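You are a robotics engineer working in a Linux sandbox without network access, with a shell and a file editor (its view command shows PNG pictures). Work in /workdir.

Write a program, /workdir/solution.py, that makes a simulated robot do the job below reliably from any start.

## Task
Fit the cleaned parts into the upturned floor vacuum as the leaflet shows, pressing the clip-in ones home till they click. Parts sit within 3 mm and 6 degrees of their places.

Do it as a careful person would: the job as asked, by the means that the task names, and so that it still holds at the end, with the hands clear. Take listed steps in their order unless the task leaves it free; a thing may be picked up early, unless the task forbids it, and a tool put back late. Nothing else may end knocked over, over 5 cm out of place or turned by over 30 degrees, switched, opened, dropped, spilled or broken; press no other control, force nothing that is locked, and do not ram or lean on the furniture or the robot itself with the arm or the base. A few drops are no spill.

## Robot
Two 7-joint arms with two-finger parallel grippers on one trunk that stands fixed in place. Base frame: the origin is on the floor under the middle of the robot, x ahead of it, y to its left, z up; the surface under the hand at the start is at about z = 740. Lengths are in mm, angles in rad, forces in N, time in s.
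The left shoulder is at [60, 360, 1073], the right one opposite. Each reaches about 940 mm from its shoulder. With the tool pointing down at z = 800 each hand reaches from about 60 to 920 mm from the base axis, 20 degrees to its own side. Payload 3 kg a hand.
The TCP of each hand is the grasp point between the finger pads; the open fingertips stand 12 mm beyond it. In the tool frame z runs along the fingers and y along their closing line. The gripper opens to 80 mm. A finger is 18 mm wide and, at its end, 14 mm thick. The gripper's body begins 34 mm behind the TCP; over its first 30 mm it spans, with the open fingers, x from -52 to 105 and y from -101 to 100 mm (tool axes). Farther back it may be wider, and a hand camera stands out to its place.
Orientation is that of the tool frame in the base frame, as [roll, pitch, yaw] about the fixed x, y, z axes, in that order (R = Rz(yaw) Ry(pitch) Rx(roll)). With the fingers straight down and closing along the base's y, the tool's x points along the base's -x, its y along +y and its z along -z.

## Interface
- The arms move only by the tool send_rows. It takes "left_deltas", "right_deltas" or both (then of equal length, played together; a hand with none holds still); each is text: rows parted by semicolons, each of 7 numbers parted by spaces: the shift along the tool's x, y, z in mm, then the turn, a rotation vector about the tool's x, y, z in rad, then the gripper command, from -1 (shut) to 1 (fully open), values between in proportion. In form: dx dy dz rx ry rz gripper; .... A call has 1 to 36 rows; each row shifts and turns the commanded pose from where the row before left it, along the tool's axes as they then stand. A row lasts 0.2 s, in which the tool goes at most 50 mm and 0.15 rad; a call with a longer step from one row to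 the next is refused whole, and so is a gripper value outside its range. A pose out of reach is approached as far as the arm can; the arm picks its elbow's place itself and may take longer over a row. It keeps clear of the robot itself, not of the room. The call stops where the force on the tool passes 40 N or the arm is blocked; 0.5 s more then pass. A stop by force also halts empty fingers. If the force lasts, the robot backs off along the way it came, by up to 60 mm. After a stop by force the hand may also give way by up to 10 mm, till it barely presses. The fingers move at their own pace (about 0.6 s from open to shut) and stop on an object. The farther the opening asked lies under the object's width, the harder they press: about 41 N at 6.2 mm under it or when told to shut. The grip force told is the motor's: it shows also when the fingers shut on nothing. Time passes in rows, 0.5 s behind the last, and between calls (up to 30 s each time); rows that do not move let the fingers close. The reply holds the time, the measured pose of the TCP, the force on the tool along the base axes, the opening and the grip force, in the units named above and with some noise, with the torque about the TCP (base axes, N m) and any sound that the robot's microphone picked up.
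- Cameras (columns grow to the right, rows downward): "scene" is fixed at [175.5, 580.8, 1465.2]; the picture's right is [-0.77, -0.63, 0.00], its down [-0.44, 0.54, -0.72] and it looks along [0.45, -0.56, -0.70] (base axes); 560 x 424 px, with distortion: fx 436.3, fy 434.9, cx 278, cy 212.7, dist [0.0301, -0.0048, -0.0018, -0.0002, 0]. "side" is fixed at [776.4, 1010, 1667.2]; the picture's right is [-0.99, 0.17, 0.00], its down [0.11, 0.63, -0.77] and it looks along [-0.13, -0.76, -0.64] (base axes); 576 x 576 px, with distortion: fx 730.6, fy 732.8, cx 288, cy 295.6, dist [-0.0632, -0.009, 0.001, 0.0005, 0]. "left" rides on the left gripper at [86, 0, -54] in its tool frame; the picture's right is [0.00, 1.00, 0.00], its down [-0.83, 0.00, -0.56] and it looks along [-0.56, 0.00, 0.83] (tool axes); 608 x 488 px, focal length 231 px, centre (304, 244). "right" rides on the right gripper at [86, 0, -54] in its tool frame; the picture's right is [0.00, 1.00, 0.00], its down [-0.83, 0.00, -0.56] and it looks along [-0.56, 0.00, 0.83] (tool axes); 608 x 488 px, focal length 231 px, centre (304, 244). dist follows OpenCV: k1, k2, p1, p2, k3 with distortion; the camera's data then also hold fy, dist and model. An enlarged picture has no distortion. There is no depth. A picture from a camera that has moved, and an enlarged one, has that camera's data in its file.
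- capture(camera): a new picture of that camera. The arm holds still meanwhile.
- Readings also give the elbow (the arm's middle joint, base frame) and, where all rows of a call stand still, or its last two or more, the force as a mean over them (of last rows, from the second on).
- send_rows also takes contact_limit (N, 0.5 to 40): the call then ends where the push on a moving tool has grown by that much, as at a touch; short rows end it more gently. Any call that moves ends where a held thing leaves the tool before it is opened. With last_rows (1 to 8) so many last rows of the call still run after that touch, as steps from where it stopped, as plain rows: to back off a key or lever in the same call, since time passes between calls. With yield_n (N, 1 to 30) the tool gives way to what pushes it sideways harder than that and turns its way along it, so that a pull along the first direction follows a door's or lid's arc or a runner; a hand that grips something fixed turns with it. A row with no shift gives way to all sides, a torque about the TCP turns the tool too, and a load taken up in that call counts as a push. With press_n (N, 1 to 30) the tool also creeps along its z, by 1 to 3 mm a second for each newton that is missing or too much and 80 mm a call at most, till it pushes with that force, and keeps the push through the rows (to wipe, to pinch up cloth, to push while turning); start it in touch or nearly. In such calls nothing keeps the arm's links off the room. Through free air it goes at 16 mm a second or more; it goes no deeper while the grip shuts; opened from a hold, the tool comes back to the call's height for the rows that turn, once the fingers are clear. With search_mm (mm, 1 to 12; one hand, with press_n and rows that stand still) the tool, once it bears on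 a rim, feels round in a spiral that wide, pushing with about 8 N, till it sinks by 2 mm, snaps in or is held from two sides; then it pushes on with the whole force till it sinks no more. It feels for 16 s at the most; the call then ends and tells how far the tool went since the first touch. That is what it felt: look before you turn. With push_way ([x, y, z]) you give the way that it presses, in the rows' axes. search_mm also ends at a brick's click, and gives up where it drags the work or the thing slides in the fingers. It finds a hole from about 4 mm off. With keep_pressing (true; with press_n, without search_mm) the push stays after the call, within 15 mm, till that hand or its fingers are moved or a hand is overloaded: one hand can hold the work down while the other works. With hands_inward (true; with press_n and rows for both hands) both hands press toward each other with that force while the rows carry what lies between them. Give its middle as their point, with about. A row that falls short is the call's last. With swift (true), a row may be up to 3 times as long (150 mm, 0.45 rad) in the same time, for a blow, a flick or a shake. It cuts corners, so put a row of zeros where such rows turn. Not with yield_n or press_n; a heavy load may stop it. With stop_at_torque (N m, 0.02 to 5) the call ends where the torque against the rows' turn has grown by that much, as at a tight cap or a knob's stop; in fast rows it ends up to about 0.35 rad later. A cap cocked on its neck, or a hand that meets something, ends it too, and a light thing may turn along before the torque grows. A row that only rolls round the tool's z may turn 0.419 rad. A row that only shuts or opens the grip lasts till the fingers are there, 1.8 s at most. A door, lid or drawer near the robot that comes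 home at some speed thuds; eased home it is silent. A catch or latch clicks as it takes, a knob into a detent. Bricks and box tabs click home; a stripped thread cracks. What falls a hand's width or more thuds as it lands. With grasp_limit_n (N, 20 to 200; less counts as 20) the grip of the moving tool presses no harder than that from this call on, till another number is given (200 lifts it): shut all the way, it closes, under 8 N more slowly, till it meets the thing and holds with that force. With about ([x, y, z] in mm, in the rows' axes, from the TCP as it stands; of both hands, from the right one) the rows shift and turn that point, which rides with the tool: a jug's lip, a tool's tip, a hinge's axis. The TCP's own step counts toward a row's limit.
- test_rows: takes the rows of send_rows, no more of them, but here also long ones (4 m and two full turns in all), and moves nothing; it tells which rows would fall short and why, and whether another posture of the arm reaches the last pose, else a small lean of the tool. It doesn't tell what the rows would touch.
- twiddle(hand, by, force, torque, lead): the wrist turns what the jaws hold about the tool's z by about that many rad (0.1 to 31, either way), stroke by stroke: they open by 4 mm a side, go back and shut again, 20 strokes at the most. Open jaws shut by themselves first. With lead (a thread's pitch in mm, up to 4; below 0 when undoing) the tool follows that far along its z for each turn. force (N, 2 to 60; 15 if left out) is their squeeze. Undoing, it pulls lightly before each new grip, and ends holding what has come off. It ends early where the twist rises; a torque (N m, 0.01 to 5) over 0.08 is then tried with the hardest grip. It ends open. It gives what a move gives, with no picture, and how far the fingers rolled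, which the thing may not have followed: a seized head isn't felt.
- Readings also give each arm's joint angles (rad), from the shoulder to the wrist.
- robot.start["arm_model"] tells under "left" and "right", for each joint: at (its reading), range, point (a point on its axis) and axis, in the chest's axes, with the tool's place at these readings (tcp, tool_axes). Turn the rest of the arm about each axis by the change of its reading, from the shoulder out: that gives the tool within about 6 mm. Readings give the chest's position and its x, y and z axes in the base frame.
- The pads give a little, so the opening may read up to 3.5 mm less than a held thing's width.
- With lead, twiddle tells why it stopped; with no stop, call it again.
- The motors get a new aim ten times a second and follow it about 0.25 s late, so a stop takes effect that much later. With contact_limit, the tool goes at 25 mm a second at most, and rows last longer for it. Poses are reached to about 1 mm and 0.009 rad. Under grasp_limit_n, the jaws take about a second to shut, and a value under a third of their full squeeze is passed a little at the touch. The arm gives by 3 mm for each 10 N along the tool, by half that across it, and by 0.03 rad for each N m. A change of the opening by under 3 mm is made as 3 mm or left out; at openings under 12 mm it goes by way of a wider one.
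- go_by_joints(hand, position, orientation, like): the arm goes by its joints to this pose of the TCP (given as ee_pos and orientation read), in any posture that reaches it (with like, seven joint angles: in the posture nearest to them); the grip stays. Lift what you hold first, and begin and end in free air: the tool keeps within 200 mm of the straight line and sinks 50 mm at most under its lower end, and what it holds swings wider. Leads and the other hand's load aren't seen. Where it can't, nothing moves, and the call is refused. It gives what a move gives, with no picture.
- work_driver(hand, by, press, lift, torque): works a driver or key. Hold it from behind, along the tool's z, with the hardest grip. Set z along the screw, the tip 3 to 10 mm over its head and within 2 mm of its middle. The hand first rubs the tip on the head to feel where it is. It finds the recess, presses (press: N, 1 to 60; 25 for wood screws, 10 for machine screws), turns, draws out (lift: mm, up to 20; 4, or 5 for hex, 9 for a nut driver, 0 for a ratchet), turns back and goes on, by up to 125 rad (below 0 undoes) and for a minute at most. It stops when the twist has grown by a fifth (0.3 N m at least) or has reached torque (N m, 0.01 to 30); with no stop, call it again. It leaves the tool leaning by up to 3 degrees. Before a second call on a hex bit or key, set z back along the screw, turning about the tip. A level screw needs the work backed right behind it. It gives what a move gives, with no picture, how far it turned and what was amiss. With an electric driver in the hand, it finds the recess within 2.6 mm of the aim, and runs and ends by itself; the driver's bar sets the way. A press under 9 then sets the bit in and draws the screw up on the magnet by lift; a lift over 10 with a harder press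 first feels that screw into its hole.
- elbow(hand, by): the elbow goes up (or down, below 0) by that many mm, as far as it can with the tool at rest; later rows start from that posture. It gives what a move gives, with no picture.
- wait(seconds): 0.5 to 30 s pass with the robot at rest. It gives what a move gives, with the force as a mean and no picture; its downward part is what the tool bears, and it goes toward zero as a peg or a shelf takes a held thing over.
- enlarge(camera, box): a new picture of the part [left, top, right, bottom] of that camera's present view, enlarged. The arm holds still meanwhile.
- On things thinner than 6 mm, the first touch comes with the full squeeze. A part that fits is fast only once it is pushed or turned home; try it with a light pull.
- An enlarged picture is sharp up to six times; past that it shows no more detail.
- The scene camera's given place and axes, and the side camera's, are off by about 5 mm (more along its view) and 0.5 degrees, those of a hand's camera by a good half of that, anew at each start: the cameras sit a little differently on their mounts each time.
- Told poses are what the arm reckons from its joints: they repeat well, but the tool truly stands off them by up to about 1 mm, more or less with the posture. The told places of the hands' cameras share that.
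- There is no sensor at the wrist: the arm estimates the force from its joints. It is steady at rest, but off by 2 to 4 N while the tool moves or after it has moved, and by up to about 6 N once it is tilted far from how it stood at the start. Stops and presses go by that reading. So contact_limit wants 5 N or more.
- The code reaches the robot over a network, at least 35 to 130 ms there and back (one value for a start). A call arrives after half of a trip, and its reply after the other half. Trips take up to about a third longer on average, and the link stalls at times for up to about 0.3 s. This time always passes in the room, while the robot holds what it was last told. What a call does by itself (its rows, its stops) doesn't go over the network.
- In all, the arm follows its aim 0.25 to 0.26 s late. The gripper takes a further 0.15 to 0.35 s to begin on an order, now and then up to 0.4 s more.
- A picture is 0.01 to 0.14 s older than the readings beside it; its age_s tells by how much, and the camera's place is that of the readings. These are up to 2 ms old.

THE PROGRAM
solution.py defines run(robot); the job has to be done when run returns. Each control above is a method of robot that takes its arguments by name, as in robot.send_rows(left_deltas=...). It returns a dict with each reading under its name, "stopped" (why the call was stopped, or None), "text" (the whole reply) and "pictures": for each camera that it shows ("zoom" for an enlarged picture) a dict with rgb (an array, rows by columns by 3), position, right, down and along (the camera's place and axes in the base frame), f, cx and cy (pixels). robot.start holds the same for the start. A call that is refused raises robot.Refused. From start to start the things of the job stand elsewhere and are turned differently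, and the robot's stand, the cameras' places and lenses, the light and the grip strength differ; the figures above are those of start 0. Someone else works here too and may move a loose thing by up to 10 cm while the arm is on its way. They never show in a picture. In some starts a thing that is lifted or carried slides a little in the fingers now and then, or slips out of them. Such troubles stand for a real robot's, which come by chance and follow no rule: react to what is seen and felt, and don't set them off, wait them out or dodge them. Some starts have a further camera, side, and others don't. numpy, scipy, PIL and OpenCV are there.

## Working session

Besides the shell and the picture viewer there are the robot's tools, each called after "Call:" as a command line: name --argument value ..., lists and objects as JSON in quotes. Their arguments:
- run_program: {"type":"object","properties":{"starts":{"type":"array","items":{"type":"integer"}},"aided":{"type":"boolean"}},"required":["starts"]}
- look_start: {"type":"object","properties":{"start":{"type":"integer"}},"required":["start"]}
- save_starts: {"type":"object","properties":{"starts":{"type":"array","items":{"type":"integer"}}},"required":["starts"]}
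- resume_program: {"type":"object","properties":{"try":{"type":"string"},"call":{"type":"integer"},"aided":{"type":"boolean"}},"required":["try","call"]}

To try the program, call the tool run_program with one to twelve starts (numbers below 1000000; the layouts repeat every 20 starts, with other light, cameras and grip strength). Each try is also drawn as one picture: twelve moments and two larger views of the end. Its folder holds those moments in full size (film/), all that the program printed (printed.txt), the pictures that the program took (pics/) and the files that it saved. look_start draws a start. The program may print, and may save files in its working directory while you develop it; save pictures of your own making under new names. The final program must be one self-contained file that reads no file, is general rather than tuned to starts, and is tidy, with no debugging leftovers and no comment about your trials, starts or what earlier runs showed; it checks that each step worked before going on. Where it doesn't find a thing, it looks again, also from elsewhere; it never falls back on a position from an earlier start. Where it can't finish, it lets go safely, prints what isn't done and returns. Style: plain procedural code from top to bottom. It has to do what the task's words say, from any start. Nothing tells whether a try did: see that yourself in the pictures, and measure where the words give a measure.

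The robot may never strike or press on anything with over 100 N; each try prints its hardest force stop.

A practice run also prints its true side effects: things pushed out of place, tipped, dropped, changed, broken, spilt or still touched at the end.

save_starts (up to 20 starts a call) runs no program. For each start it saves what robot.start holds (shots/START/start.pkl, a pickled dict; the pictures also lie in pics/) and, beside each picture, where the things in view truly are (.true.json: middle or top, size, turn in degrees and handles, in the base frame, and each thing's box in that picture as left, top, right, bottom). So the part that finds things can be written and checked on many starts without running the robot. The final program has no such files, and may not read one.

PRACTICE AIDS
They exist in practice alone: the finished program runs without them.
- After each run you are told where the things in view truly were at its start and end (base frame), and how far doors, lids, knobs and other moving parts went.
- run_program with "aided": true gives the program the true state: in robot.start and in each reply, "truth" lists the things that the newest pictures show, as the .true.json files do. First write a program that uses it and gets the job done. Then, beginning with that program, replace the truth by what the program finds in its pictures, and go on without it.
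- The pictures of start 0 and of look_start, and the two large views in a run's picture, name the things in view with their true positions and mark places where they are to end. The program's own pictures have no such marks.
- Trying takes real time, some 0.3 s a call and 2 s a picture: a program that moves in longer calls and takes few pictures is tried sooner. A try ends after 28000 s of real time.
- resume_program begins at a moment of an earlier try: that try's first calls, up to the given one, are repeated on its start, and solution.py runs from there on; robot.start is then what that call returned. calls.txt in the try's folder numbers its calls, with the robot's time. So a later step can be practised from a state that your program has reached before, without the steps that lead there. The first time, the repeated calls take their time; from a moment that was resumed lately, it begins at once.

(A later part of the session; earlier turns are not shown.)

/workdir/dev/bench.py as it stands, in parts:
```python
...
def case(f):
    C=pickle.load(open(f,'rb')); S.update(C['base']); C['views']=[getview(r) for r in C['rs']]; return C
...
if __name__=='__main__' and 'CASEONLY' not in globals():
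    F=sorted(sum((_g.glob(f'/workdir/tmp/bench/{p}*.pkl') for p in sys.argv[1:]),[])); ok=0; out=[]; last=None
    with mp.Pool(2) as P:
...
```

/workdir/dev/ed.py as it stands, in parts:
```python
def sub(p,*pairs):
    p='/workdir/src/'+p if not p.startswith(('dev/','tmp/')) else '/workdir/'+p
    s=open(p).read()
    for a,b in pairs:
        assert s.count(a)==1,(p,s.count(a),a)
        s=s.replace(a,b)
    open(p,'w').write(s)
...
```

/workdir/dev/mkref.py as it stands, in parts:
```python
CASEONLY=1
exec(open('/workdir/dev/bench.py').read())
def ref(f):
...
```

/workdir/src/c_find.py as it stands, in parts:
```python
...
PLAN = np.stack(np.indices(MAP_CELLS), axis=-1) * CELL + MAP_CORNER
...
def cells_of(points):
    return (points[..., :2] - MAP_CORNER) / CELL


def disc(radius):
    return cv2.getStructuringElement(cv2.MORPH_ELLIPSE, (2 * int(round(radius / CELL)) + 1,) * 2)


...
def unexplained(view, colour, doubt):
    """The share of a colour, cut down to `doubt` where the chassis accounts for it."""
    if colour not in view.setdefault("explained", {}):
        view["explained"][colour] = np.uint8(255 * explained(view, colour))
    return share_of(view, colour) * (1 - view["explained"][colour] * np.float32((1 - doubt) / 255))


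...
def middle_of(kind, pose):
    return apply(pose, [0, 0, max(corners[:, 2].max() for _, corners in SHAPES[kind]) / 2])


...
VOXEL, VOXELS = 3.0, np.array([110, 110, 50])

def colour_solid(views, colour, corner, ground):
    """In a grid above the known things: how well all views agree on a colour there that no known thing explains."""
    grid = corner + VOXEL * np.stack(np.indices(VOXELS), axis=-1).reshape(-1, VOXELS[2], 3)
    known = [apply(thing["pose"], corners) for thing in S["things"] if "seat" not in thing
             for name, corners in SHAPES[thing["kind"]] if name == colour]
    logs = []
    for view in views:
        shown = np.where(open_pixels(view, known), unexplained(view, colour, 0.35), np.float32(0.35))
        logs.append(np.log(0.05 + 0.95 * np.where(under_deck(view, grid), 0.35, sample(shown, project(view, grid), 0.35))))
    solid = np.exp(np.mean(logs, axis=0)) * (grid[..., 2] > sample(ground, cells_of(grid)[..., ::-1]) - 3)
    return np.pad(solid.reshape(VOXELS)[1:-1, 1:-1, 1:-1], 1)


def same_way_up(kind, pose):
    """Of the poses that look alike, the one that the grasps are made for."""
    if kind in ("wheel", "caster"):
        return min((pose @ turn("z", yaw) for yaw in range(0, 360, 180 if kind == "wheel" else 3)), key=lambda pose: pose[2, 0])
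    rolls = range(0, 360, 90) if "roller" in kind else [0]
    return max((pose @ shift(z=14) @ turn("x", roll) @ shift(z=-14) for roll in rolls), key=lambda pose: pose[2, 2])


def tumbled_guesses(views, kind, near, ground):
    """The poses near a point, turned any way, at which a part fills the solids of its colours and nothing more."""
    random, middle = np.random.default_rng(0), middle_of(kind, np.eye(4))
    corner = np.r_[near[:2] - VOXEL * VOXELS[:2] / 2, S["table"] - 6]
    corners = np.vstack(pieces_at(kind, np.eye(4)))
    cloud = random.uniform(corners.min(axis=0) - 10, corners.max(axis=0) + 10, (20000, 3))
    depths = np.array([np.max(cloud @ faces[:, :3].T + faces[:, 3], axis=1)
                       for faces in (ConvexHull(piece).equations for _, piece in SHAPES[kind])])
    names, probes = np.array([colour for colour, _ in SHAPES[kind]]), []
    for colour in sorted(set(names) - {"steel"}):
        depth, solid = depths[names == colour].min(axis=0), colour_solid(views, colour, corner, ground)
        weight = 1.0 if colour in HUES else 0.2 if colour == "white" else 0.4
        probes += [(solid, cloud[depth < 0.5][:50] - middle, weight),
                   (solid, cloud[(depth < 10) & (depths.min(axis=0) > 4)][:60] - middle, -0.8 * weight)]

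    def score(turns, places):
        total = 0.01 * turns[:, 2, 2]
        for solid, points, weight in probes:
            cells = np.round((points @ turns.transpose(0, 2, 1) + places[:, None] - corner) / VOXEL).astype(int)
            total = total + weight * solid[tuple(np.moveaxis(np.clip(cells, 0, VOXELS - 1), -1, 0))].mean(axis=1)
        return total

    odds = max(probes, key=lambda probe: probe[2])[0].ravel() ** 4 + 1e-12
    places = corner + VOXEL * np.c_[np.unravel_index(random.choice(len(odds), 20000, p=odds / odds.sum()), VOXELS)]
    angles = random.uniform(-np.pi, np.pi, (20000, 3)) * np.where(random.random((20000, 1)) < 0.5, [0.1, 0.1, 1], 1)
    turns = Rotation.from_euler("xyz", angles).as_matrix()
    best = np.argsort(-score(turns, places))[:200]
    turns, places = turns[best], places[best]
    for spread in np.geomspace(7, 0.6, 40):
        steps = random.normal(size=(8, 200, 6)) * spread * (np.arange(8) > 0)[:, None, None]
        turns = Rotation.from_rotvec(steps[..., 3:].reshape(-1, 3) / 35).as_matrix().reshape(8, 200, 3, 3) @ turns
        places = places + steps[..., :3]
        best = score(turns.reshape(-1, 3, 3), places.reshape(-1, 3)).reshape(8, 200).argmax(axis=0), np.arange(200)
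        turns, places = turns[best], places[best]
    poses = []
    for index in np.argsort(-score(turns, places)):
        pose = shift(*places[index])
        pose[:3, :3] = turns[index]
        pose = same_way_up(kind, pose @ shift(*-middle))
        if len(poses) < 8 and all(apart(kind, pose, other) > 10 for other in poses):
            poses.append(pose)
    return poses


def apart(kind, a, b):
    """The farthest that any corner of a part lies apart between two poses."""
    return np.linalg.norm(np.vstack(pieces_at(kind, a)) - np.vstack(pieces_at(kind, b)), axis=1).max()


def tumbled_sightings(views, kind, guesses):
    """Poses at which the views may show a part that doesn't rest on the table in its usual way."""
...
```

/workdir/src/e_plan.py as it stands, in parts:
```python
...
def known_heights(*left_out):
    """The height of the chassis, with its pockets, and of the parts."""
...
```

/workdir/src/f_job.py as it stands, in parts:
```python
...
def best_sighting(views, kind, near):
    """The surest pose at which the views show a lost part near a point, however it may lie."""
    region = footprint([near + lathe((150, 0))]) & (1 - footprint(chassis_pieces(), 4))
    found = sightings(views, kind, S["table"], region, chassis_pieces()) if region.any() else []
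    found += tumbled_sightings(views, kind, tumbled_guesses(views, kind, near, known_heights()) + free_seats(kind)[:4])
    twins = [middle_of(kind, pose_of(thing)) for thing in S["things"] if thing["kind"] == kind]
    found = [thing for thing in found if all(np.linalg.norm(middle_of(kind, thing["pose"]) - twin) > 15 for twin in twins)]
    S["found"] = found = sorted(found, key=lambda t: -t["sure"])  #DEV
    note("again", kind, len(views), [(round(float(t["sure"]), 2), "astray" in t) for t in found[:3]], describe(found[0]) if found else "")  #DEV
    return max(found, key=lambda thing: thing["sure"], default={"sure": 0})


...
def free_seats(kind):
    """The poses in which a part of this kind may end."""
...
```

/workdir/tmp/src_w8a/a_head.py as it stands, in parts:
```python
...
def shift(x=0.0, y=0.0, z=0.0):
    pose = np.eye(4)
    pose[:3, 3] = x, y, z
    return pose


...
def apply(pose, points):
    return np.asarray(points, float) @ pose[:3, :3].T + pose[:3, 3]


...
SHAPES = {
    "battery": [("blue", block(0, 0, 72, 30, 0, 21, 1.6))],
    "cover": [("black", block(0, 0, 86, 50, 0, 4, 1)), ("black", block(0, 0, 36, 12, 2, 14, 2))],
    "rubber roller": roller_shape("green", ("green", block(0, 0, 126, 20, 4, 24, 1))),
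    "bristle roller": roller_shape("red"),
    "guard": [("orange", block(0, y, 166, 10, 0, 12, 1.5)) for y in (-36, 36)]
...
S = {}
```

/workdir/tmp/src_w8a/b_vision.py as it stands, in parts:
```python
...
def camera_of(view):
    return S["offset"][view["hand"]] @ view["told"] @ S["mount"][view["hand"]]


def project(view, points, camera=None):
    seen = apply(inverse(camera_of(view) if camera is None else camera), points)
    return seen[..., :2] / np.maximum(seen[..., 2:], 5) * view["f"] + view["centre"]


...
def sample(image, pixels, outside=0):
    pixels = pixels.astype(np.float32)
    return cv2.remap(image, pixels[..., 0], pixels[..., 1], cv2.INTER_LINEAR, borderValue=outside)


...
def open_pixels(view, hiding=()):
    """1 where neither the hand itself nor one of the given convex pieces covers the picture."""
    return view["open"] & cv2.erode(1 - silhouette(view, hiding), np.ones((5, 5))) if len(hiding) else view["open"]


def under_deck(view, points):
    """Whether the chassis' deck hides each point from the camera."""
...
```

```bash
cd /workdir && cat > tmp/e1.py <<'E'
exec(open('/workdir/dev/ed.py').read())
sub('c_find.py',
('''    poses = []
    for index in np.argsort(-score(turns, places)):''','''    S["search"] = score, turns, places, probes, corner  #DEV
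    poses = []
    for index in np.argsort(-score(turns, places)):'''))
E
python3 tmp/e1.py; cat > dev/bench2.py <<'E'
CASEONLY=1
exec(open('/workdir/dev/bench.py').read())
def diag(f):
    C=case(f); k=C['kind']; ref=same_way_up(k,C['ref']); mid=middle_of(k,np.eye(4))
    G=tumbled_guesses(C['views'],k,C['near'],known_heights()); score,turns,places,probes,corner=S.pop('search')
    s=score(turns,places); sr=score(ref[None,:3,:3],middle_of(k,ref)[None])[0]
    def dist(R,t): return np.linalg.norm(t-middle_of(k,ref)),np.degrees(np.arccos(np.clip(R[:,2]@ref[:3,2],-1,1)))
    D=np.array([dist(R,t) for R,t in zip(turns,places)]); j=np.argmin(D[:,0]+D[:,1]/3); b=np.argmax(s)
    parts=[]
    for solid,points,w in probes:
        c=np.round((apply(ref,points+mid)-corner)/VOXEL).astype(int); parts.append(round(float(solid[tuple(np.clip(c,0,VOXELS-1).T)].mean()),2))
    return f"{os.path.basename(f)[5:-4].replace('_034','')} ref {sr:.3f} {parts} top {s[b]:.3f} {D[b].round()} nearest {s[j]:.3f} {D[j].round()} rank {int((s>s[j]).sum())}"
F=sorted(sum((_g.glob(f'/workdir/tmp/bench/{p}*.pkl') for p in sys.argv[1:]),[]))
with mp.Pool(2) as P:
    for r in P.imap(diag,F): print(r)
E
rm tmp/bench/deck_caster_034_{180_1559,181_1143,185_1667}.pkl tmp/bench/deck_wheel_034_{184_1138,187_1072}.pkl; OMP_NUM_THREADS=1 timeout 570 python3 dev/bench2.py deck_wheel deck_caster
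```

```text
caster_180_1322 ref 0.128 [0.23, 0.17, 0.62, 0.15] top 0.197 [163. 125.] nearest 0.171 [129.  73.] rank 54
caster_181_1024 ref 0.236 [0.59, 0.21, 0.48, 0.23] top 0.259 [ 6. 49.] nearest 0.259 [ 6. 49.] rank 0
caster_184_1025 ref 0.173 [0.31, 0.14, 0.56, 0.13] top 0.235 [245. 113.] nearest 0.175 [93. 73.] rank 189
caster_185_1383 ref 0.181 [0.33, 0.06, 0.39, 0.09] top 0.203 [225.  57.] nearest 0.168 [118.  71.] rank 106
caster_187_972 ref 0.299 [0.92, 0.31, 0.34, 0.22] top 0.370 [ 4. 21.] nearest 0.362 [2. 1.] rank 8
caster_189_1187 ref 0.183 [0.59, 0.26, 0.28, 0.18] top 0.330 [173. 164.] nearest 0.300 [173.   9.] rank 32
wheel_180_530 ref 0.137 [0.41, 0.19, 0.22, 0.1] top 0.190 [206.  45.] nearest 0.153 [145.  44.] rank 180
wheel_181_526 ref 0.219 [0.68, 0.26, 0.25, 0.13] top 0.276 [ 7. 19.] nearest 0.248 [7. 3.] rank 1
wheel_181_560 ref 0.198 [0.63, 0.3, 0.32, 0.15] top 0.254 [ 7. 19.] nearest 0.245 [ 3. 13.] rank 3
wheel_183_477 ref 0.194 [0.61, 0.23, 0.21, 0.18] top 0.224 [11. 22.] nearest 0.201 [ 7. 17.] rank 5
wheel_184_531 ref 0.220 [0.78, 0.32, 0.07, 0.07] top 0.269 [ 7. 24.] nearest 0.250 [3. 3.] rank 102
wheel_184_912 ref 0.137 [0.43, 0.22, 0.27, 0.13] top 0.192 [193.  73.] nearest 0.188 [10. 41.] rank 4
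wheel_185_937 ref 0.137 [0.41, 0.25, 0.3, 0.1] top 0.280 [164.  54.] nearest 0.224 [78. 35.] rank 139
wheel_187_537 ref 0.215 [0.72, 0.25, 0.11, 0.15] top 0.277 [ 16. 145.] nearest 0.248 [2. 2.] rank 87
wheel_187_574 ref 0.156 [0.47, 0.23, 0.25, 0.09] top 0.191 [11. 27.] nearest 0.191 [11. 27.] rank 0
wheel_187_864 ref 0.151 [0.43, 0.22, 0.29, 0.08] top 0.191 [169.  72.] nearest 0.188 [12. 31.] rank 5
```

```bash
cd /workdir && cat > tmp/e1.py <<'E'
exec(open('/workdir/dev/ed.py').read())
s=open('/workdir/src/c_find.py').read()
a=s.index('def colour_solid'); b=s.index('def same_way_up'); c=s.index('def tumbled_guesses'); d=s.index('def apart(')
s=s[:a]+'''def evidence(view, colour, grid):
    """For points in space: positive where the view shows a colour that nothing known explains, negative where another."""
    loose = [apply(thing["pose"], corners) for thing in S["things"] if "seat" not in thing
             for name, corners in SHAPES[thing["kind"]] if name == colour]
    shown = (unexplained(view, colour, 0.6) - 0.5) * open_pixels(view, loose) * (colour != "steel")
    return (sample(shown, project(view, grid)) * ~under_deck(view, grid)).ravel()


def surface_of(kind, ways, random):
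    """Points on a part's surface, their colours, and how much of each is seen from each of these ways."""
    hulls = [ConvexHull(corners) for _, corners in SHAPES[kind]]
    triangles = np.vstack([hull.points[hull.simplices] for hull in hulls])
    normals = np.vstack([hull.equations[:, :3] for hull in hulls])
    colours = np.concatenate([[colour] * len(hull.simplices) for (colour, _), hull in zip(SHAPES[kind], hulls)])
    areas = np.linalg.norm(np.cross(triangles[:, 1] - triangles[:, 0], triangles[:, 2] - triangles[:, 0]), axis=1)
    chosen = np.searchsorted(np.cumsum(areas), np.linspace(0, areas.sum(), 240, endpoint=False))
    points = np.einsum("ij,ijk->ik", random.dirichlet([1, 1, 1], len(chosen)), triangles[chosen])
    seen = np.clip(ways @ normals[chosen].T, 0, None)
    for distance in (0.5, 3, 7, 12, 18, 26, 36):
        for hull in hulls:
            seen *= np.max((points + distance * ways[:, None]) @ hull.equations[:, :3].T + hull.equations[:, 3], axis=2) > -0.01
    keep = seen.max(axis=0) > 0
    return points[keep], colours[chosen][keep], np.float32(seen[:, keep] / seen.sum(axis=1).mean())


'''+s[b:c]+'''def tumbled_guesses(views, kind, near, ground):
    """The poses near a point, turned any way, at which a part rests on the ground and best covers its colours in the views."""
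    random, middle = np.random.default_rng(0), middle_of(kind, np.eye(4))
    corner = np.r_[near[:2] - VOXEL * VOXELS[:2] / 2, S["table"] - 6]
    grid = corner + VOXEL * np.stack(np.indices(VOXELS), axis=-1).reshape(-1, VOXELS[2], 3)
    heights = (grid[..., 2] - sample(cv2.erode(ground, disc(4)), cells_of(grid)[..., ::-1])).ravel()
    ways = Rotation.random(200, 0).as_matrix()[:, 2]
    points, colours, seen = surface_of(kind, ways, random)
    names, which = np.unique(colours, return_inverse=True)
    solids = np.array([[evidence(view, colour, grid) for colour in names] for view in views])

    def score(turns, places):
        cells = np.round(((points - middle) @ turns.transpose(0, 2, 1) + places[:, None] - corner) / VOXEL).astype(int)
        cells = np.ravel_multi_index(np.moveaxis(cells, -1, 0), VOXELS, "clip")
        total = 0.01 * turns[:, 2, 2] - 0.01 * np.clip(abs(heights[cells].min(axis=1) - 2) - 3, 0, None)
        for view, solid in zip(views, solids):
            toward = np.einsum("ij,ijk->ik", camera_of(view)[:3, 3] - places, turns)
            total += np.sum(seen[np.argmax(toward @ ways.T, axis=1)] * solid[which, cells], axis=1) / len(views)
        return total

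    odds = np.exp(16 * solids.max(axis=1).mean(axis=0, dtype=float)) * (heights > 2) * (heights < 40) + 1e-9
    places = grid.reshape(-1, 3)[random.choice(len(odds), 20000, p=odds / odds.sum())]
    angles = random.uniform(-np.pi, np.pi, (20000, 3)) * np.where(random.random((20000, 1)) < 0.3, [0.1, 0.1, 1], 1)
    turns = Rotation.from_euler("xyz", angles).as_matrix()
    best = np.argsort(-score(turns, places))[:200]
    turns, places = turns[best], places[best]
    for spread in np.geomspace(7, 0.6, 40):
        steps = random.normal(size=(8, 200, 6)) * spread * (np.arange(8) > 0)[:, None, None]
        turns = Rotation.from_rotvec(steps[..., 3:].reshape(-1, 3) / 25).as_matrix().reshape(8, 200, 3, 3) @ turns
        places = places + steps[..., :3]
        best = score(turns.reshape(-1, 3, 3), places.reshape(-1, 3)).reshape(8, 200).argmax(axis=0), np.arange(200)
        turns, places = turns[best], places[best]
    S["search"] = score, turns, places  #DEV
    poses = []
    for index in np.argsort(-score(turns, places)):
        pose = shift(*places[index])
        pose[:3, :3] = turns[index]
        pose = same_way_up(kind, pose @ shift(*-middle))
        if len(poses) < 10 and all(apart(kind, pose, other) > 10 for other in poses):
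            poses.append(pose)
    return poses


'''+s[d:]
open('/workdir/src/c_find.py','w').write(s)
sub('f_job.py',('''    found += tumbled_sightings(views, kind, tumbled_guesses(views, kind, near, known_heights()) + free_seats(kind)[:4])
''','''    ground = known_heights() + 200 * np.float32((S["clutter"] > 90) | (PLAN[..., 0] < S["front"]))
    found += tumbled_sightings(views, kind, tumbled_guesses(views, kind, near, ground) + free_seats(kind)[:4])
'''))
E
python3 tmp/e1.py; python3 - <<'E'
s=open('/workdir/dev/bench2.py').read()
s=s.replace("known_heights())","known_heights() + 200 * np.float32((S['clutter'] > 90) | (PLAN[..., 0] < S['front'])))").replace(",probes,corner=","=").replace("    G=","    t0=time.time(); G=")
a=s.index("    parts=[]"); b=s.index("    return f")
s=s[:a]+"    parts=round(time.time()-t0)\n"+s[b:]
open('/workdir/dev/bench2.py','w').write(s)
E
OMP_NUM_THREADS=1 timeout 570 python3 dev/bench2.py deck_wheel deck_caster
```

```text
caster_180_1322 ref 0.109 4 top 0.242 [242.  50.] nearest 0.181 [ 2. 12.] rank 104
caster_181_1024 ref 0.242 6 top 0.299 [ 4. 22.] nearest 0.258 [2. 1.] rank 99
caster_184_1025 ref 0.160 4 top 0.231 [ 2. 20.] nearest 0.201 [2. 3.] rank 30
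caster_185_1383 ref 0.074 6 top 0.209 [139.  88.] nearest 0.186 [137.  84.] rank 157
caster_187_972 ref 0.240 4 top 0.322 [1. 6.] nearest 0.292 [1. 2.] rank 32
caster_189_1187 ref 0.133 5 top 0.231 [2. 8.] nearest 0.204 [2. 3.] rank 7
wheel_180_530 ref 0.175 2 top 0.239 [3. 2.] nearest 0.239 [3. 2.] rank 0
wheel_181_526 ref 0.287 3 top 0.374 [ 2. 12.] nearest 0.345 [3. 0.] rank 37
wheel_181_560 ref 0.312 2 top 0.367 [3. 4.] nearest 0.318 [1. 4.] rank 46
wheel_183_477 ref 0.167 2 top 0.221 [22. 89.] nearest 0.197 [2. 6.] rank 12
wheel_184_531 ref 0.288 3 top 0.333 [2. 5.] nearest 0.325 [2. 1.] rank 6
wheel_184_912 ref 0.214 3 top 0.305 [ 5. 11.] nearest 0.271 [1. 1.] rank 14
wheel_185_937 ref -1.311 3 top 0.291 [3. 4.] nearest 0.273 [2. 5.] rank 1
wheel_187_537 ref 0.259 3 top 0.338 [2. 8.] nearest 0.324 [2. 0.] rank 84
wheel_187_574 ref 0.216 2 top 0.334 [ 2. 10.] nearest 0.285 [1. 2.] rank 28
wheel_187_864 ref 0.229 3 top 0.316 [2. 4.] nearest 0.304 [2. 2.] rank 3
```

```bash
cd /workdir; ls; wc -l src/*.py
```

```text
dev
pics
runs
shots
solution.py
src
start0
tmp
  125 src/a_head.py
  271 src/b_vision.py
  379 src/c_find.py
  148 src/d_move.py
  345 src/e_plan.py
  587 src/f_job.py
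 1855 total
```

```bash
cd /workdir; cat src/a_head.py
```

```text
"""Fits the loose parts into the upturned floor vacuum in the order of its leaflet.

Lengths are in mm and angles in degrees. Poses are 4 x 4 matrices. A part's own frame has its
origin under its middle and lies parallel to the chassis' frame once the part is fitted.
"""
import cv2
import numpy as np
from scipy.ndimage import gaussian_filter1d
from scipy.spatial import ConvexHull
from scipy.spatial.transform import Rotation


# ---------------------------------------------------------------- poses and shapes

def shift(x=0.0, y=0.0, z=0.0):
    pose = np.eye(4)
    pose[:3, 3] = x, y, z
    return pose


def turn(axis, degrees):
    i, j = {"x": (1, 2), "y": (2, 0), "z": (0, 1)}[axis]
    pose = np.eye(4)
    pose[i, i] = pose[j, j] = np.cos(np.radians(degrees))
    pose[j, i] = np.sin(np.radians(degrees))
    pose[i, j] = -pose[j, i]
    return pose


def nudge(step):
    """The pose for a shift (mm) and a rotation vector (degrees)."""
    pose = shift(*step[:3])
    pose[:3, :3] = Rotation.from_rotvec(np.radians(step[3:])).as_matrix()
    return pose


def apply(pose, points):
    return np.asarray(points, float) @ pose[:3, :3].T + pose[:3, 3]


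def inverse(pose):
    return np.linalg.inv(pose)


def angle_between(a, b):
    return np.degrees(np.arccos(np.clip((np.trace(a[:3, :3].T @ b[:3, :3]) - 1) / 2, -1, 1)))


def alike(a, b, distance):
    return angle_between(a, b) < 13 and np.linalg.norm((a - b)[:3, 3]) < distance


def block(x, y, length, width, bottom, top, rounding=0.0):
    """The corners of a box with rounded edges."""
    octant = [[1, 0, 0], [0, 1, 0], [0, 0, 1], [.71, .71, 0], [.71, 0, .71], [0, .71, .71], [.58, .58, .58]]
    half = np.array([length, width, top - bottom]) / 2
    corner = half - rounding + rounding * np.array(octant if rounding else octant[:1])
    signs = [(a, b, c) for a in (-1, 1) for b in (-1, 1) for c in (-1, 1)]
    return np.vstack([corner * s for s in signs]) + [x, y, (bottom + top) / 2]


def lathe(*profile, sides=36):
    """The corners of a body of revolution about z, from (radius, z) pairs."""
    around = np.linspace(0, 2 * np.pi, sides, endpoint=False)
    return np.vstack([np.c_[r * np.cos(around), r * np.sin(around), np.full(sides, z)] for r, z in profile])


def axle(radius, length, height):
    return apply(shift(z=height) @ turn("y", 90), lathe((radius, -length / 2), (radius, length / 2)))


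def roller_shape(colour, *fins):
    return [("black", block(x, 0, 7, 28, 0, 28, 2)) for x in (-69.5, 69.5)] + [*fins, (colour, axle(10.5, 132, 14))]


def brush_shape():
    tuft = np.array([(r, s * w, z) for r, w in ((22, 1.6), (40, 4)) for s in (-1, 1) for z in (9.3, 10.7)])
    pieces = [("yellow", lathe((12, 0), (12, 13.5), (9, 16)))]
    for arm in (turn("z", a) for a in (0, 120, 240)):
        pieces += [("yellow", apply(arm, block(16.5, 0, 11, 4, 8.5, 11.5))), ("black", apply(arm, tuft))]
    return pieces


SHAPES = {
    "battery": [("blue", block(0, 0, 72, 30, 0, 21, 1.6))],
    "cover": [("black", block(0, 0, 86, 50, 0, 4, 1)), ("black", block(0, 0, 36, 12, 2, 14, 2))],
    "rubber roller": roller_shape("green", ("green", block(0, 0, 126, 20, 4, 24, 1))),
    "bristle roller": roller_shape("red"),
    "guard": [("orange", block(0, y, 166, 10, 0, 12, 1.5)) for y in (-36, 36)]
    + [("orange", block(x, 0, 18, 66, 4.5, 12, 1.5)) for x in (-74, 74)]
    + [("orange", block(x, 0, 2.2, 66, 9, 11.2, 0.6)) for x in (-28, 28)],
    "cup": [("teal", block(0, 0, 118, 50, 0, 44, 0.8))],
    "filter": [("white", block(0, 0, 39, 42, 0, 35, 2))],
    "lid": [("teal", block(0, 0, 118, 50, 4.6, 12.8, 1.6)), ("teal", block(0, 0, 111, 43, 0, 5))],
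    "wheel": [("black", block(0, 0, 30, 76, 0, 34, 2)), ("black", axle(28.6, 15, 32)),
              ("white", axle(17, 17, 32))],
    "brush": brush_shape(),
    "caster": [("white", lathe((11, 13), (12, 14), (12, 25), (11, 26))), ("steel", lathe((4, 0), (5, 1), (5, 13))),
               ("black", lathe((8.9, 26), (7.8, 30.3), (4.5, 33.7), (0.1, 34.9)))],
}

CHASSIS_RADIUS, DECK_HEIGHT = 135, 58
# The hollows in the deck: middle, length, width, and the heights of rim and floor.
POCKETS = [(-104, 8, 31.4, 77.4, 0, -34), (104, 8, 31.4, 77.4, 0, -34), (0, 85, 119.8, 51.8, 0, -35.5),
           (0, 8, 167.7, 83.7, 0, -3), (0, 8, 148, 62, -3, -27), (0, -64, 87.7, 51.7, 0, -3), (0, -64, 73.8, 31.9, -3, -24.5)]

# The leaflet's order: the part, where it sits in the chassis or the cup, and how many turns of it look alike.
STEPS = [("battery", "chassis", (0, -64, -24.5), 2),
         ("cover", "chassis", (0, -64, -3), 2),
         ("rubber roller", "chassis", (0, 24.25, -27), 2),
         ("bristle roller", "chassis", (0, -8.25, -27), 2),
         ("guard", "chassis", (0, 8, -3), 2),
         ("cup", "chassis", (0, 85, -35.5), 1),
         ("filter", "cup", (35.8, 0, 2.4), 2),
         ("lid", "cup", (0, 0, 39.2), 1),
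         ("wheel", "chassis", (-104, 8, -34), 2),
         ("wheel", "chassis", (104, 8, -34), 2),
         ("caster", "chassis", (0, -113, -13), 24),
         ("brush", "chassis", (-82, -78, 0), 3),
         ("brush", "chassis", (82, -78, 0), 3)]

HANDS = ("left", "right")
DOWN = turn("y", 180)
CAMERA_ON_TOOL = shift(86, 0, -54) @ turn("y", -34.22) @ turn("z", 90)
S = {}
```

```bash
cd /workdir; cat src/b_vision.py
```

```text
# ---------------------------------------------------------------- pictures

HUES = {"blue": (138, 20, 0.5), "teal": (179, 16, 0.25), "green": (214, 17, 0.5), "yellow": (279, 22, 0.5),
        "orange": (326, 18, 0.45), "red": (357, 15, 0.45)}
MAT_CHROMA = np.array([-0.24, 0.20])


def ramp(value, low, high):
    return np.clip((value - low) / (high - low), 0, 1)


def log_colour(rgb):
    """Chroma (log red/green, log blue/green) and log brightness."""
    log = np.log(cv2.GaussianBlur(rgb.astype(np.float32), (0, 0), 0.8) + 4)
    return log[..., [0, 2]] - log[..., 1:2], log.mean(axis=2)


def colour_maps(chroma, light):
    """How surely each pixel has each colour; light is the log brightness over the mat's."""
    strength = np.linalg.norm(chroma, axis=2)
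    hue = np.degrees(np.arctan2(chroma[..., 1], chroma[..., 0]))
    maps = {name: ramp(strength, least - 0.1, least + 0.1) * ramp(abs((hue - mid + 180) % 360 - 180), span + 5, span - 5)
            for name, (mid, span, least) in HUES.items()}
    plain = ramp(strength, 0.22, 0.12)
    maps["black"] = np.maximum(plain * ramp(light, 0.05, -0.3), ramp(strength, 0.5, 0.3) * ramp(light, -1.2, -1.7))
    maps["white"] = plain * ramp(light, -0.5, 0.1) * ramp(chroma[..., 1], -0.125, -0.055)
    maps["steel"] = plain
    maps["mat"] = ramp(np.linalg.norm(chroma - MAT_CHROMA, axis=2), 0.18, 0.1)
    return {name: np.round(255 * image).astype(np.uint8) for name, image in maps.items()}


def share_of(view, colour):
    return view["colours"][colour] / np.float32(255)


def make_view(picture, hand, gap):
    """A picture with its colours sorted out; the mat sets the white balance, or till then the gripper's grey body."""
    chroma, light = log_colour(picture["rgb"])
    cast, level = S["balance"].get(hand) or (np.median(chroma[-30:], axis=(0, 1)), 4.55)
    mat = np.linalg.norm(chroma - cast - MAT_CHROMA, axis=2) < 0.12
    if mat.mean() > 0.08:
        if hand not in S["balance"]:
            cast = np.median(chroma[mat], axis=0) - MAT_CHROMA
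        level = np.percentile(light[mat], 60)
        S["balance"][hand] = cast, level
    told = shift(*picture["position"])
    told[:3, :3] = Rotation.from_matrix(np.c_[picture["right"], picture["down"], picture["along"]]).as_matrix()
    tool = S["offset"][hand] @ told @ inverse(CAMERA_ON_TOOL) @ shift(z=S["longer"][hand])
    chroma, light = chroma - np.float32(cast), light - np.float32(level)
    view = {"rgb": picture["rgb"], "chroma": chroma, "light": light, "colours": colour_maps(chroma, light),
            "hand": hand, "tool": tool, "told": told, "f": picture["f"], "centre": np.array([picture["cx"], picture["cy"]]) - 0.5}
    view["open"] = cv2.erode(1 - silhouette(view, hand_pieces(tool, gap)), np.ones((7, 7)), borderValue=0)
    return view


def camera_of(view):
    return S["offset"][view["hand"]] @ view["told"] @ S["mount"][view["hand"]]


def project(view, points, camera=None):
    seen = apply(inverse(camera_of(view) if camera is None else camera), points)
    return seen[..., :2] / np.maximum(seen[..., 2:], 5) * view["f"] + view["centre"]


def pixels_per_mm(view, point):
    return view["f"] / max(apply(inverse(camera_of(view)), point)[2], 20)


def sample(image, pixels, outside=0):
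    pixels = pixels.astype(np.float32)
    return cv2.remap(image, pixels[..., 0], pixels[..., 1], cv2.INTER_LINEAR, borderValue=outside)


def fill(image, pixels, value):
    hull = cv2.convexHull(np.round(np.clip(pixels, -5000, 5000) * 8).astype(np.int32))
    cv2.fillConvexPoly(image, hull, value, shift=3)


def silhouette(view, pieces):
    mask = np.zeros(view["rgb"].shape[:2], np.uint8)
    for piece in pieces:
        fill(mask, project(view, piece), 1)
    return mask


def hand_pieces(tool, gap):
    pieces = [block(0, 0, 46, 210, -100, -33)]
    for side in (-1, 1):
        pieces += [block(0, side * (gap / 2 + 7), 20, 15, -11, 12),
                   np.vstack([block(0, side * (gap / 2 + 9), 21, 14, -11, -10),
                              block(0, side * (gap / 2 + 17), 24, 21, -38, -25)])]
    return [apply(tool, piece) for piece in pieces]


def open_pixels(view, hiding=()):
    """1 where neither the hand itself nor one of the given convex pieces covers the picture."""
    return view["open"] & cv2.erode(1 - silhouette(view, hiding), np.ones((5, 5))) if len(hiding) else view["open"]


def under_deck(view, points):
    """Whether the chassis' deck hides each point from the camera."""
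    eye, points = (apply(inverse(S["chassis"]), p) for p in (camera_of(view)[:3, 3], points))
    x, y, _ = np.moveaxis(eye + (points - eye) * (eye[2] + 2) / np.maximum(eye[2] - points[..., 2:], 1), -1, 0)
    hidden = (points[..., 2] < -3) & (np.hypot(x, y) < CHASSIS_RADIUS)
    for middle_x, middle_y, length, width, _, floor in POCKETS:
        hidden &= (abs(x - middle_x) > length / 2) | (abs(y - middle_y) > width / 2) | (floor > -10)
    return hidden


def pieces_at(kind, pose):
    return [apply(pose, corners) for _, corners in SHAPES[kind]]


# ---------------------------------------------------------------- fitting outlines to edges

def part_outline(view, kind, pose):
    """Points on a part's silhouette (in its own frame), their outward normals in the picture and their colours."""
    shape = SHAPES[kind]
    drawn = [project(view, corners).astype(np.float32) for corners in pieces_at(kind, pose)]
    spacing = max(3.0, 1.2 * pixels_per_mm(view, pose[:3, 3]))
    points, normals, colours = [], [], []
    for index, ((colour, corners), pixels) in enumerate(zip(shape, drawn)):
        a = cv2.convexHull(pixels, returnPoints=False)[:, 0]
        b = np.roll(a, -1)
        lengths = np.linalg.norm(pixels[b] - pixels[a], axis=1) + 1e-6
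        ends = np.cumsum(lengths)
        run = np.arange(spacing / 2, ends[-1], max(spacing, ends[-1] / 400))
        i = np.searchsorted(ends, run)
        rest = ((ends[i] - run) / lengths[i])[:, None]
        way = (pixels[b[i]] - pixels[a[i]]) / lengths[i, None]
        normal = np.c_[way[:, 1], -way[:, 0]]
        normal *= np.sign(np.sum((pixels[a[i]] - pixels.mean(axis=0)) * normal, axis=1))[:, None]
        spot = corners[a[i]] * rest + corners[b[i]] * (1 - rest)
        free = np.ones(view["rgb"].shape[:2], np.uint8)
        for other in drawn[:index] + drawn[index + 1:]:
            fill(free, other, 0)
        at = project(view, apply(pose, spot))
        if len(at):
            keep = (sample(free, np.stack([at, at + 3 * normal])).min(axis=0) > 0) & ~under_deck(view, apply(pose, spot))
            points += list(spot[keep])
            normals += list(normal[keep])
            colours += [colour] * int(np.sum(keep))
    return np.reshape(points, (-1, 3)), np.reshape(normals, (-1, 2)), np.array(colours)


def chassis_edges():
    """Points on the deck's rim and on its pockets' edges, with the way off the deck at each."""
    around = np.radians(np.arange(0, 360, 2.5))
    radial = np.c_[np.cos(around), np.sin(around), 0 * around]
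    points, ways = [radial * CHASSIS_RADIUS, radial[::9] * 5.6 + [0, -113, 0]], [radial, -radial[::9]]
    for x, y, length, width, z, _ in POCKETS:
        for side in (-1, 1):
            for across, reach, span in (([1, 0, 0], length, width), ([0, 1, 0], width, length)):
                along = np.outer(np.arange(3 - span / 2, span / 2 - 2, 4), [across[1], across[0], 0])
                points.append([x, y, z] + side * reach / 2 * np.array(across) + along)
                ways.append(np.tile(-side * np.array(across), (len(along), 1)))
    points, ways = np.vstack(points), np.vstack(ways)
    notch = (abs(points[:, 0]) < 17) & (abs(abs(points[:, 1] + 64) - 16) < 1)
    return points[~notch], ways[~notch]


def chassis_outline(view, pose):
    points, ways = chassis_edges()
    at = project(view, apply(pose, points))
    along = project(view, apply(pose, points + 0.1 * np.cross(ways, [0, 0, 1]))) - at
    normals = np.c_[along[:, 1], -along[:, 0]] / (np.linalg.norm(along, axis=1)[:, None] + 1e-9)
    normals *= np.sign(np.sum((project(view, apply(pose, points + 0.1 * ways)) - at) * normals, axis=1))[:, None]
    return points, normals, np.full(len(points), "deck")


def find_edges(view, pixels, normals, colours, reach, band):
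    """Along each normal, the offset (px) of the edge where the point's colour ends, and how clear it is."""
    steps = np.arange(-reach - band - 2, reach + band + 2.1, 0.5)
    line = pixels[:, None] + steps[:, None] * normals[:, None]
    sideways = np.c_[-normals[:, 1], normals[:, 0]][:, None]
    rgb = view["rgb"].astype(np.float32)
    profile = sum(sample(rgb, line + k * sideways) for k in (-1.5, 0, 1.5)) / 3
    slope = 2 * gaussian_filter1d(profile, 1.6, axis=1, order=1) / np.sqrt(profile.mean(axis=2, keepdims=True) + 20)
    if colours[0] == "deck":
        steep, fits = -slope.mean(axis=2), 1.0
    else:
        member = np.zeros(line.shape[:2], np.float32)
        for colour in set(colours):
            member[colours == colour] = sample(share_of(view, colour), line[colours == colour])
        member = gaussian_filter1d(member, band, axis=1)
        fits = np.clip(np.roll(member, int(2 * band), axis=1) - np.roll(member, -int(2 * band), axis=1), 0, 1)
        fits += np.where(np.isin(colours, ("white", "steel")), 0.4, 0.15)[:, None]
        steep = np.linalg.norm(slope, axis=2) / np.sqrt(3)
    peak = (steep >= np.roll(steep, 1, axis=1)) & (steep > np.roll(steep, -1, axis=1)) & (abs(steps) <= reach)
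    clear = peak * np.clip(steep, 0, None) / (abs(steep) + 0.6) * fits
    rows = np.arange(len(pixels))
    best = np.clip(np.argmax(clear * np.exp(-(steps / reach) ** 2), axis=1), 1, len(steps) - 2)
    before, top, after = (steep[rows, best + k] for k in (-1, 0, 1))
    between = np.clip((before - after) / np.minimum(before - 2 * top + after, -1e-6), -1, 1) / 4
    return steps[best] + between, clear[rows, best]


def outline_of(kind):
    return chassis_outline if kind == "chassis" else lambda view, pose: part_outline(view, kind, pose)


def traced_outline(view, kind, pose):
    """A held part's outline just as this view shows it, in the tool's frame, for later views to be compared with."""
    points, normals, colours = part_outline(view, kind, pose)
    points, camera = apply(pose, points), camera_of(view)
    pixels, scale = project(view, points), pixels_per_mm(view, points.mean(axis=0))
    offsets, clear = find_edges(view, pixels, normals, colours, max(2.0, 1.5 * scale), max(1.5, 0.6 * scale))
    points += (offsets * apply(inverse(camera), points)[:, 2] / view["f"])[:, None] * (normals @ camera[:3, :2].T)
    keep = (clear > 0.2) & (sample(view["open"], pixels[None])[0] > 0)
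    return apply(inverse(view["tool"]), points[keep]), normals[keep], colours[keep]


def fit_outline(views, outline, place, slack, reaches, hiding=()):
    """Finds the numbers q for which a thing's outline best lies on the edges in the views.

    place(q, view) gives the thing's pose and the camera's; slack says how far each number may stray from 0.
    Returns q, the share of the outline that has found an edge, and that share in the direction of q where it is least."""
    slack = np.r_[slack, 0.3]  # the last number lets the outline grow or shrink a little
    q = np.zeros(len(slack))
    masks = [open_pixels(view, hiding) for view in views]
    for reach in reaches:
        marks = []
        for view, mask in zip(views, masks):
            pose, camera = place(q[:-1], view)
            points, normals, colours = outline(view, pose)
            if len(points) < 12:
                continue
            pixels = project(view, apply(pose, points), camera)
            seen = sample(mask, pixels[None])[0] > 0
            if seen.sum() < 12:
                continue
            scale = pixels_per_mm(view, apply(pose, points[seen]).mean(axis=0))
            offsets, clear = find_edges(view, pixels[seen], normals[seen], colours[seen],
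                                        max(2.0, reach * scale), max(1.5, 0.6 * scale))
            marks.append((view, points[seen], normals[seen], pixels[seen] + offsets[:, None] * normals[seen], scale, clear))
        if not marks:
            return q[:-1], 0.0, 0.0

        def misses(numbers):
            rows = []
            for view, points, normals, edge, scale, _ in marks:
                pose, camera = place(numbers[:-1], view)
                rows.append(np.sum((project(view, apply(pose, points), camera) - edge) * normals, axis=1) / scale)
            return np.concatenate(rows) + numbers[-1]

        clear = np.concatenate([mark[5] for mark in marks])
        grain = np.concatenate([np.full(len(mark[5]), 1 / mark[4]) for mark in marks])
        spread = np.maximum(reach / 4, 0.35 * grain)
        for _ in range(4):
            miss = misses(q)
            jacobian = np.stack([(misses(q + 0.01 * unit) - miss) / 0.01 for unit in np.eye(len(q))], axis=1)
            weight = clear / (1 + (miss / spread) ** 2) / (spread + 0.3) ** 2 / 4
            normal = jacobian.T @ (weight[:, None] * jacobian) + np.diag(slack ** -2)
            q = q - np.linalg.solve(normal, jacobian.T @ (weight * miss) + q / slack ** 2)
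    found = (abs(misses(q)) < 0.5 + 0.6 * grain) & (clear > 0.15)
    got, wanted = (rows.T @ rows + np.diag(4 * slack ** -2) for rows in (jacobian[found], jacobian))
    S['grown'] = q[-1]  #DEV
    return q[:-1], float(found.mean()), float(np.linalg.eigvals(np.linalg.solve(wanted, got)).real.min())


def fit_pose(views, kind, pose, slack, reaches, hiding=()):
    """Refines a pose; slack is for shifts along and turns about the base's axes through the thing's middle."""
    middle = pose[:3, 3] if kind == "chassis" else np.vstack(pieces_at(kind, pose)).mean(axis=0)

    def moved(q):
        return shift(*middle) @ nudge(q) @ shift(*-middle) @ pose

    q, *supports = fit_outline(views, outline_of(kind), lambda q, view: (moved(q), camera_of(view)), slack, reaches, hiding)
    return moved(q), *supports
```

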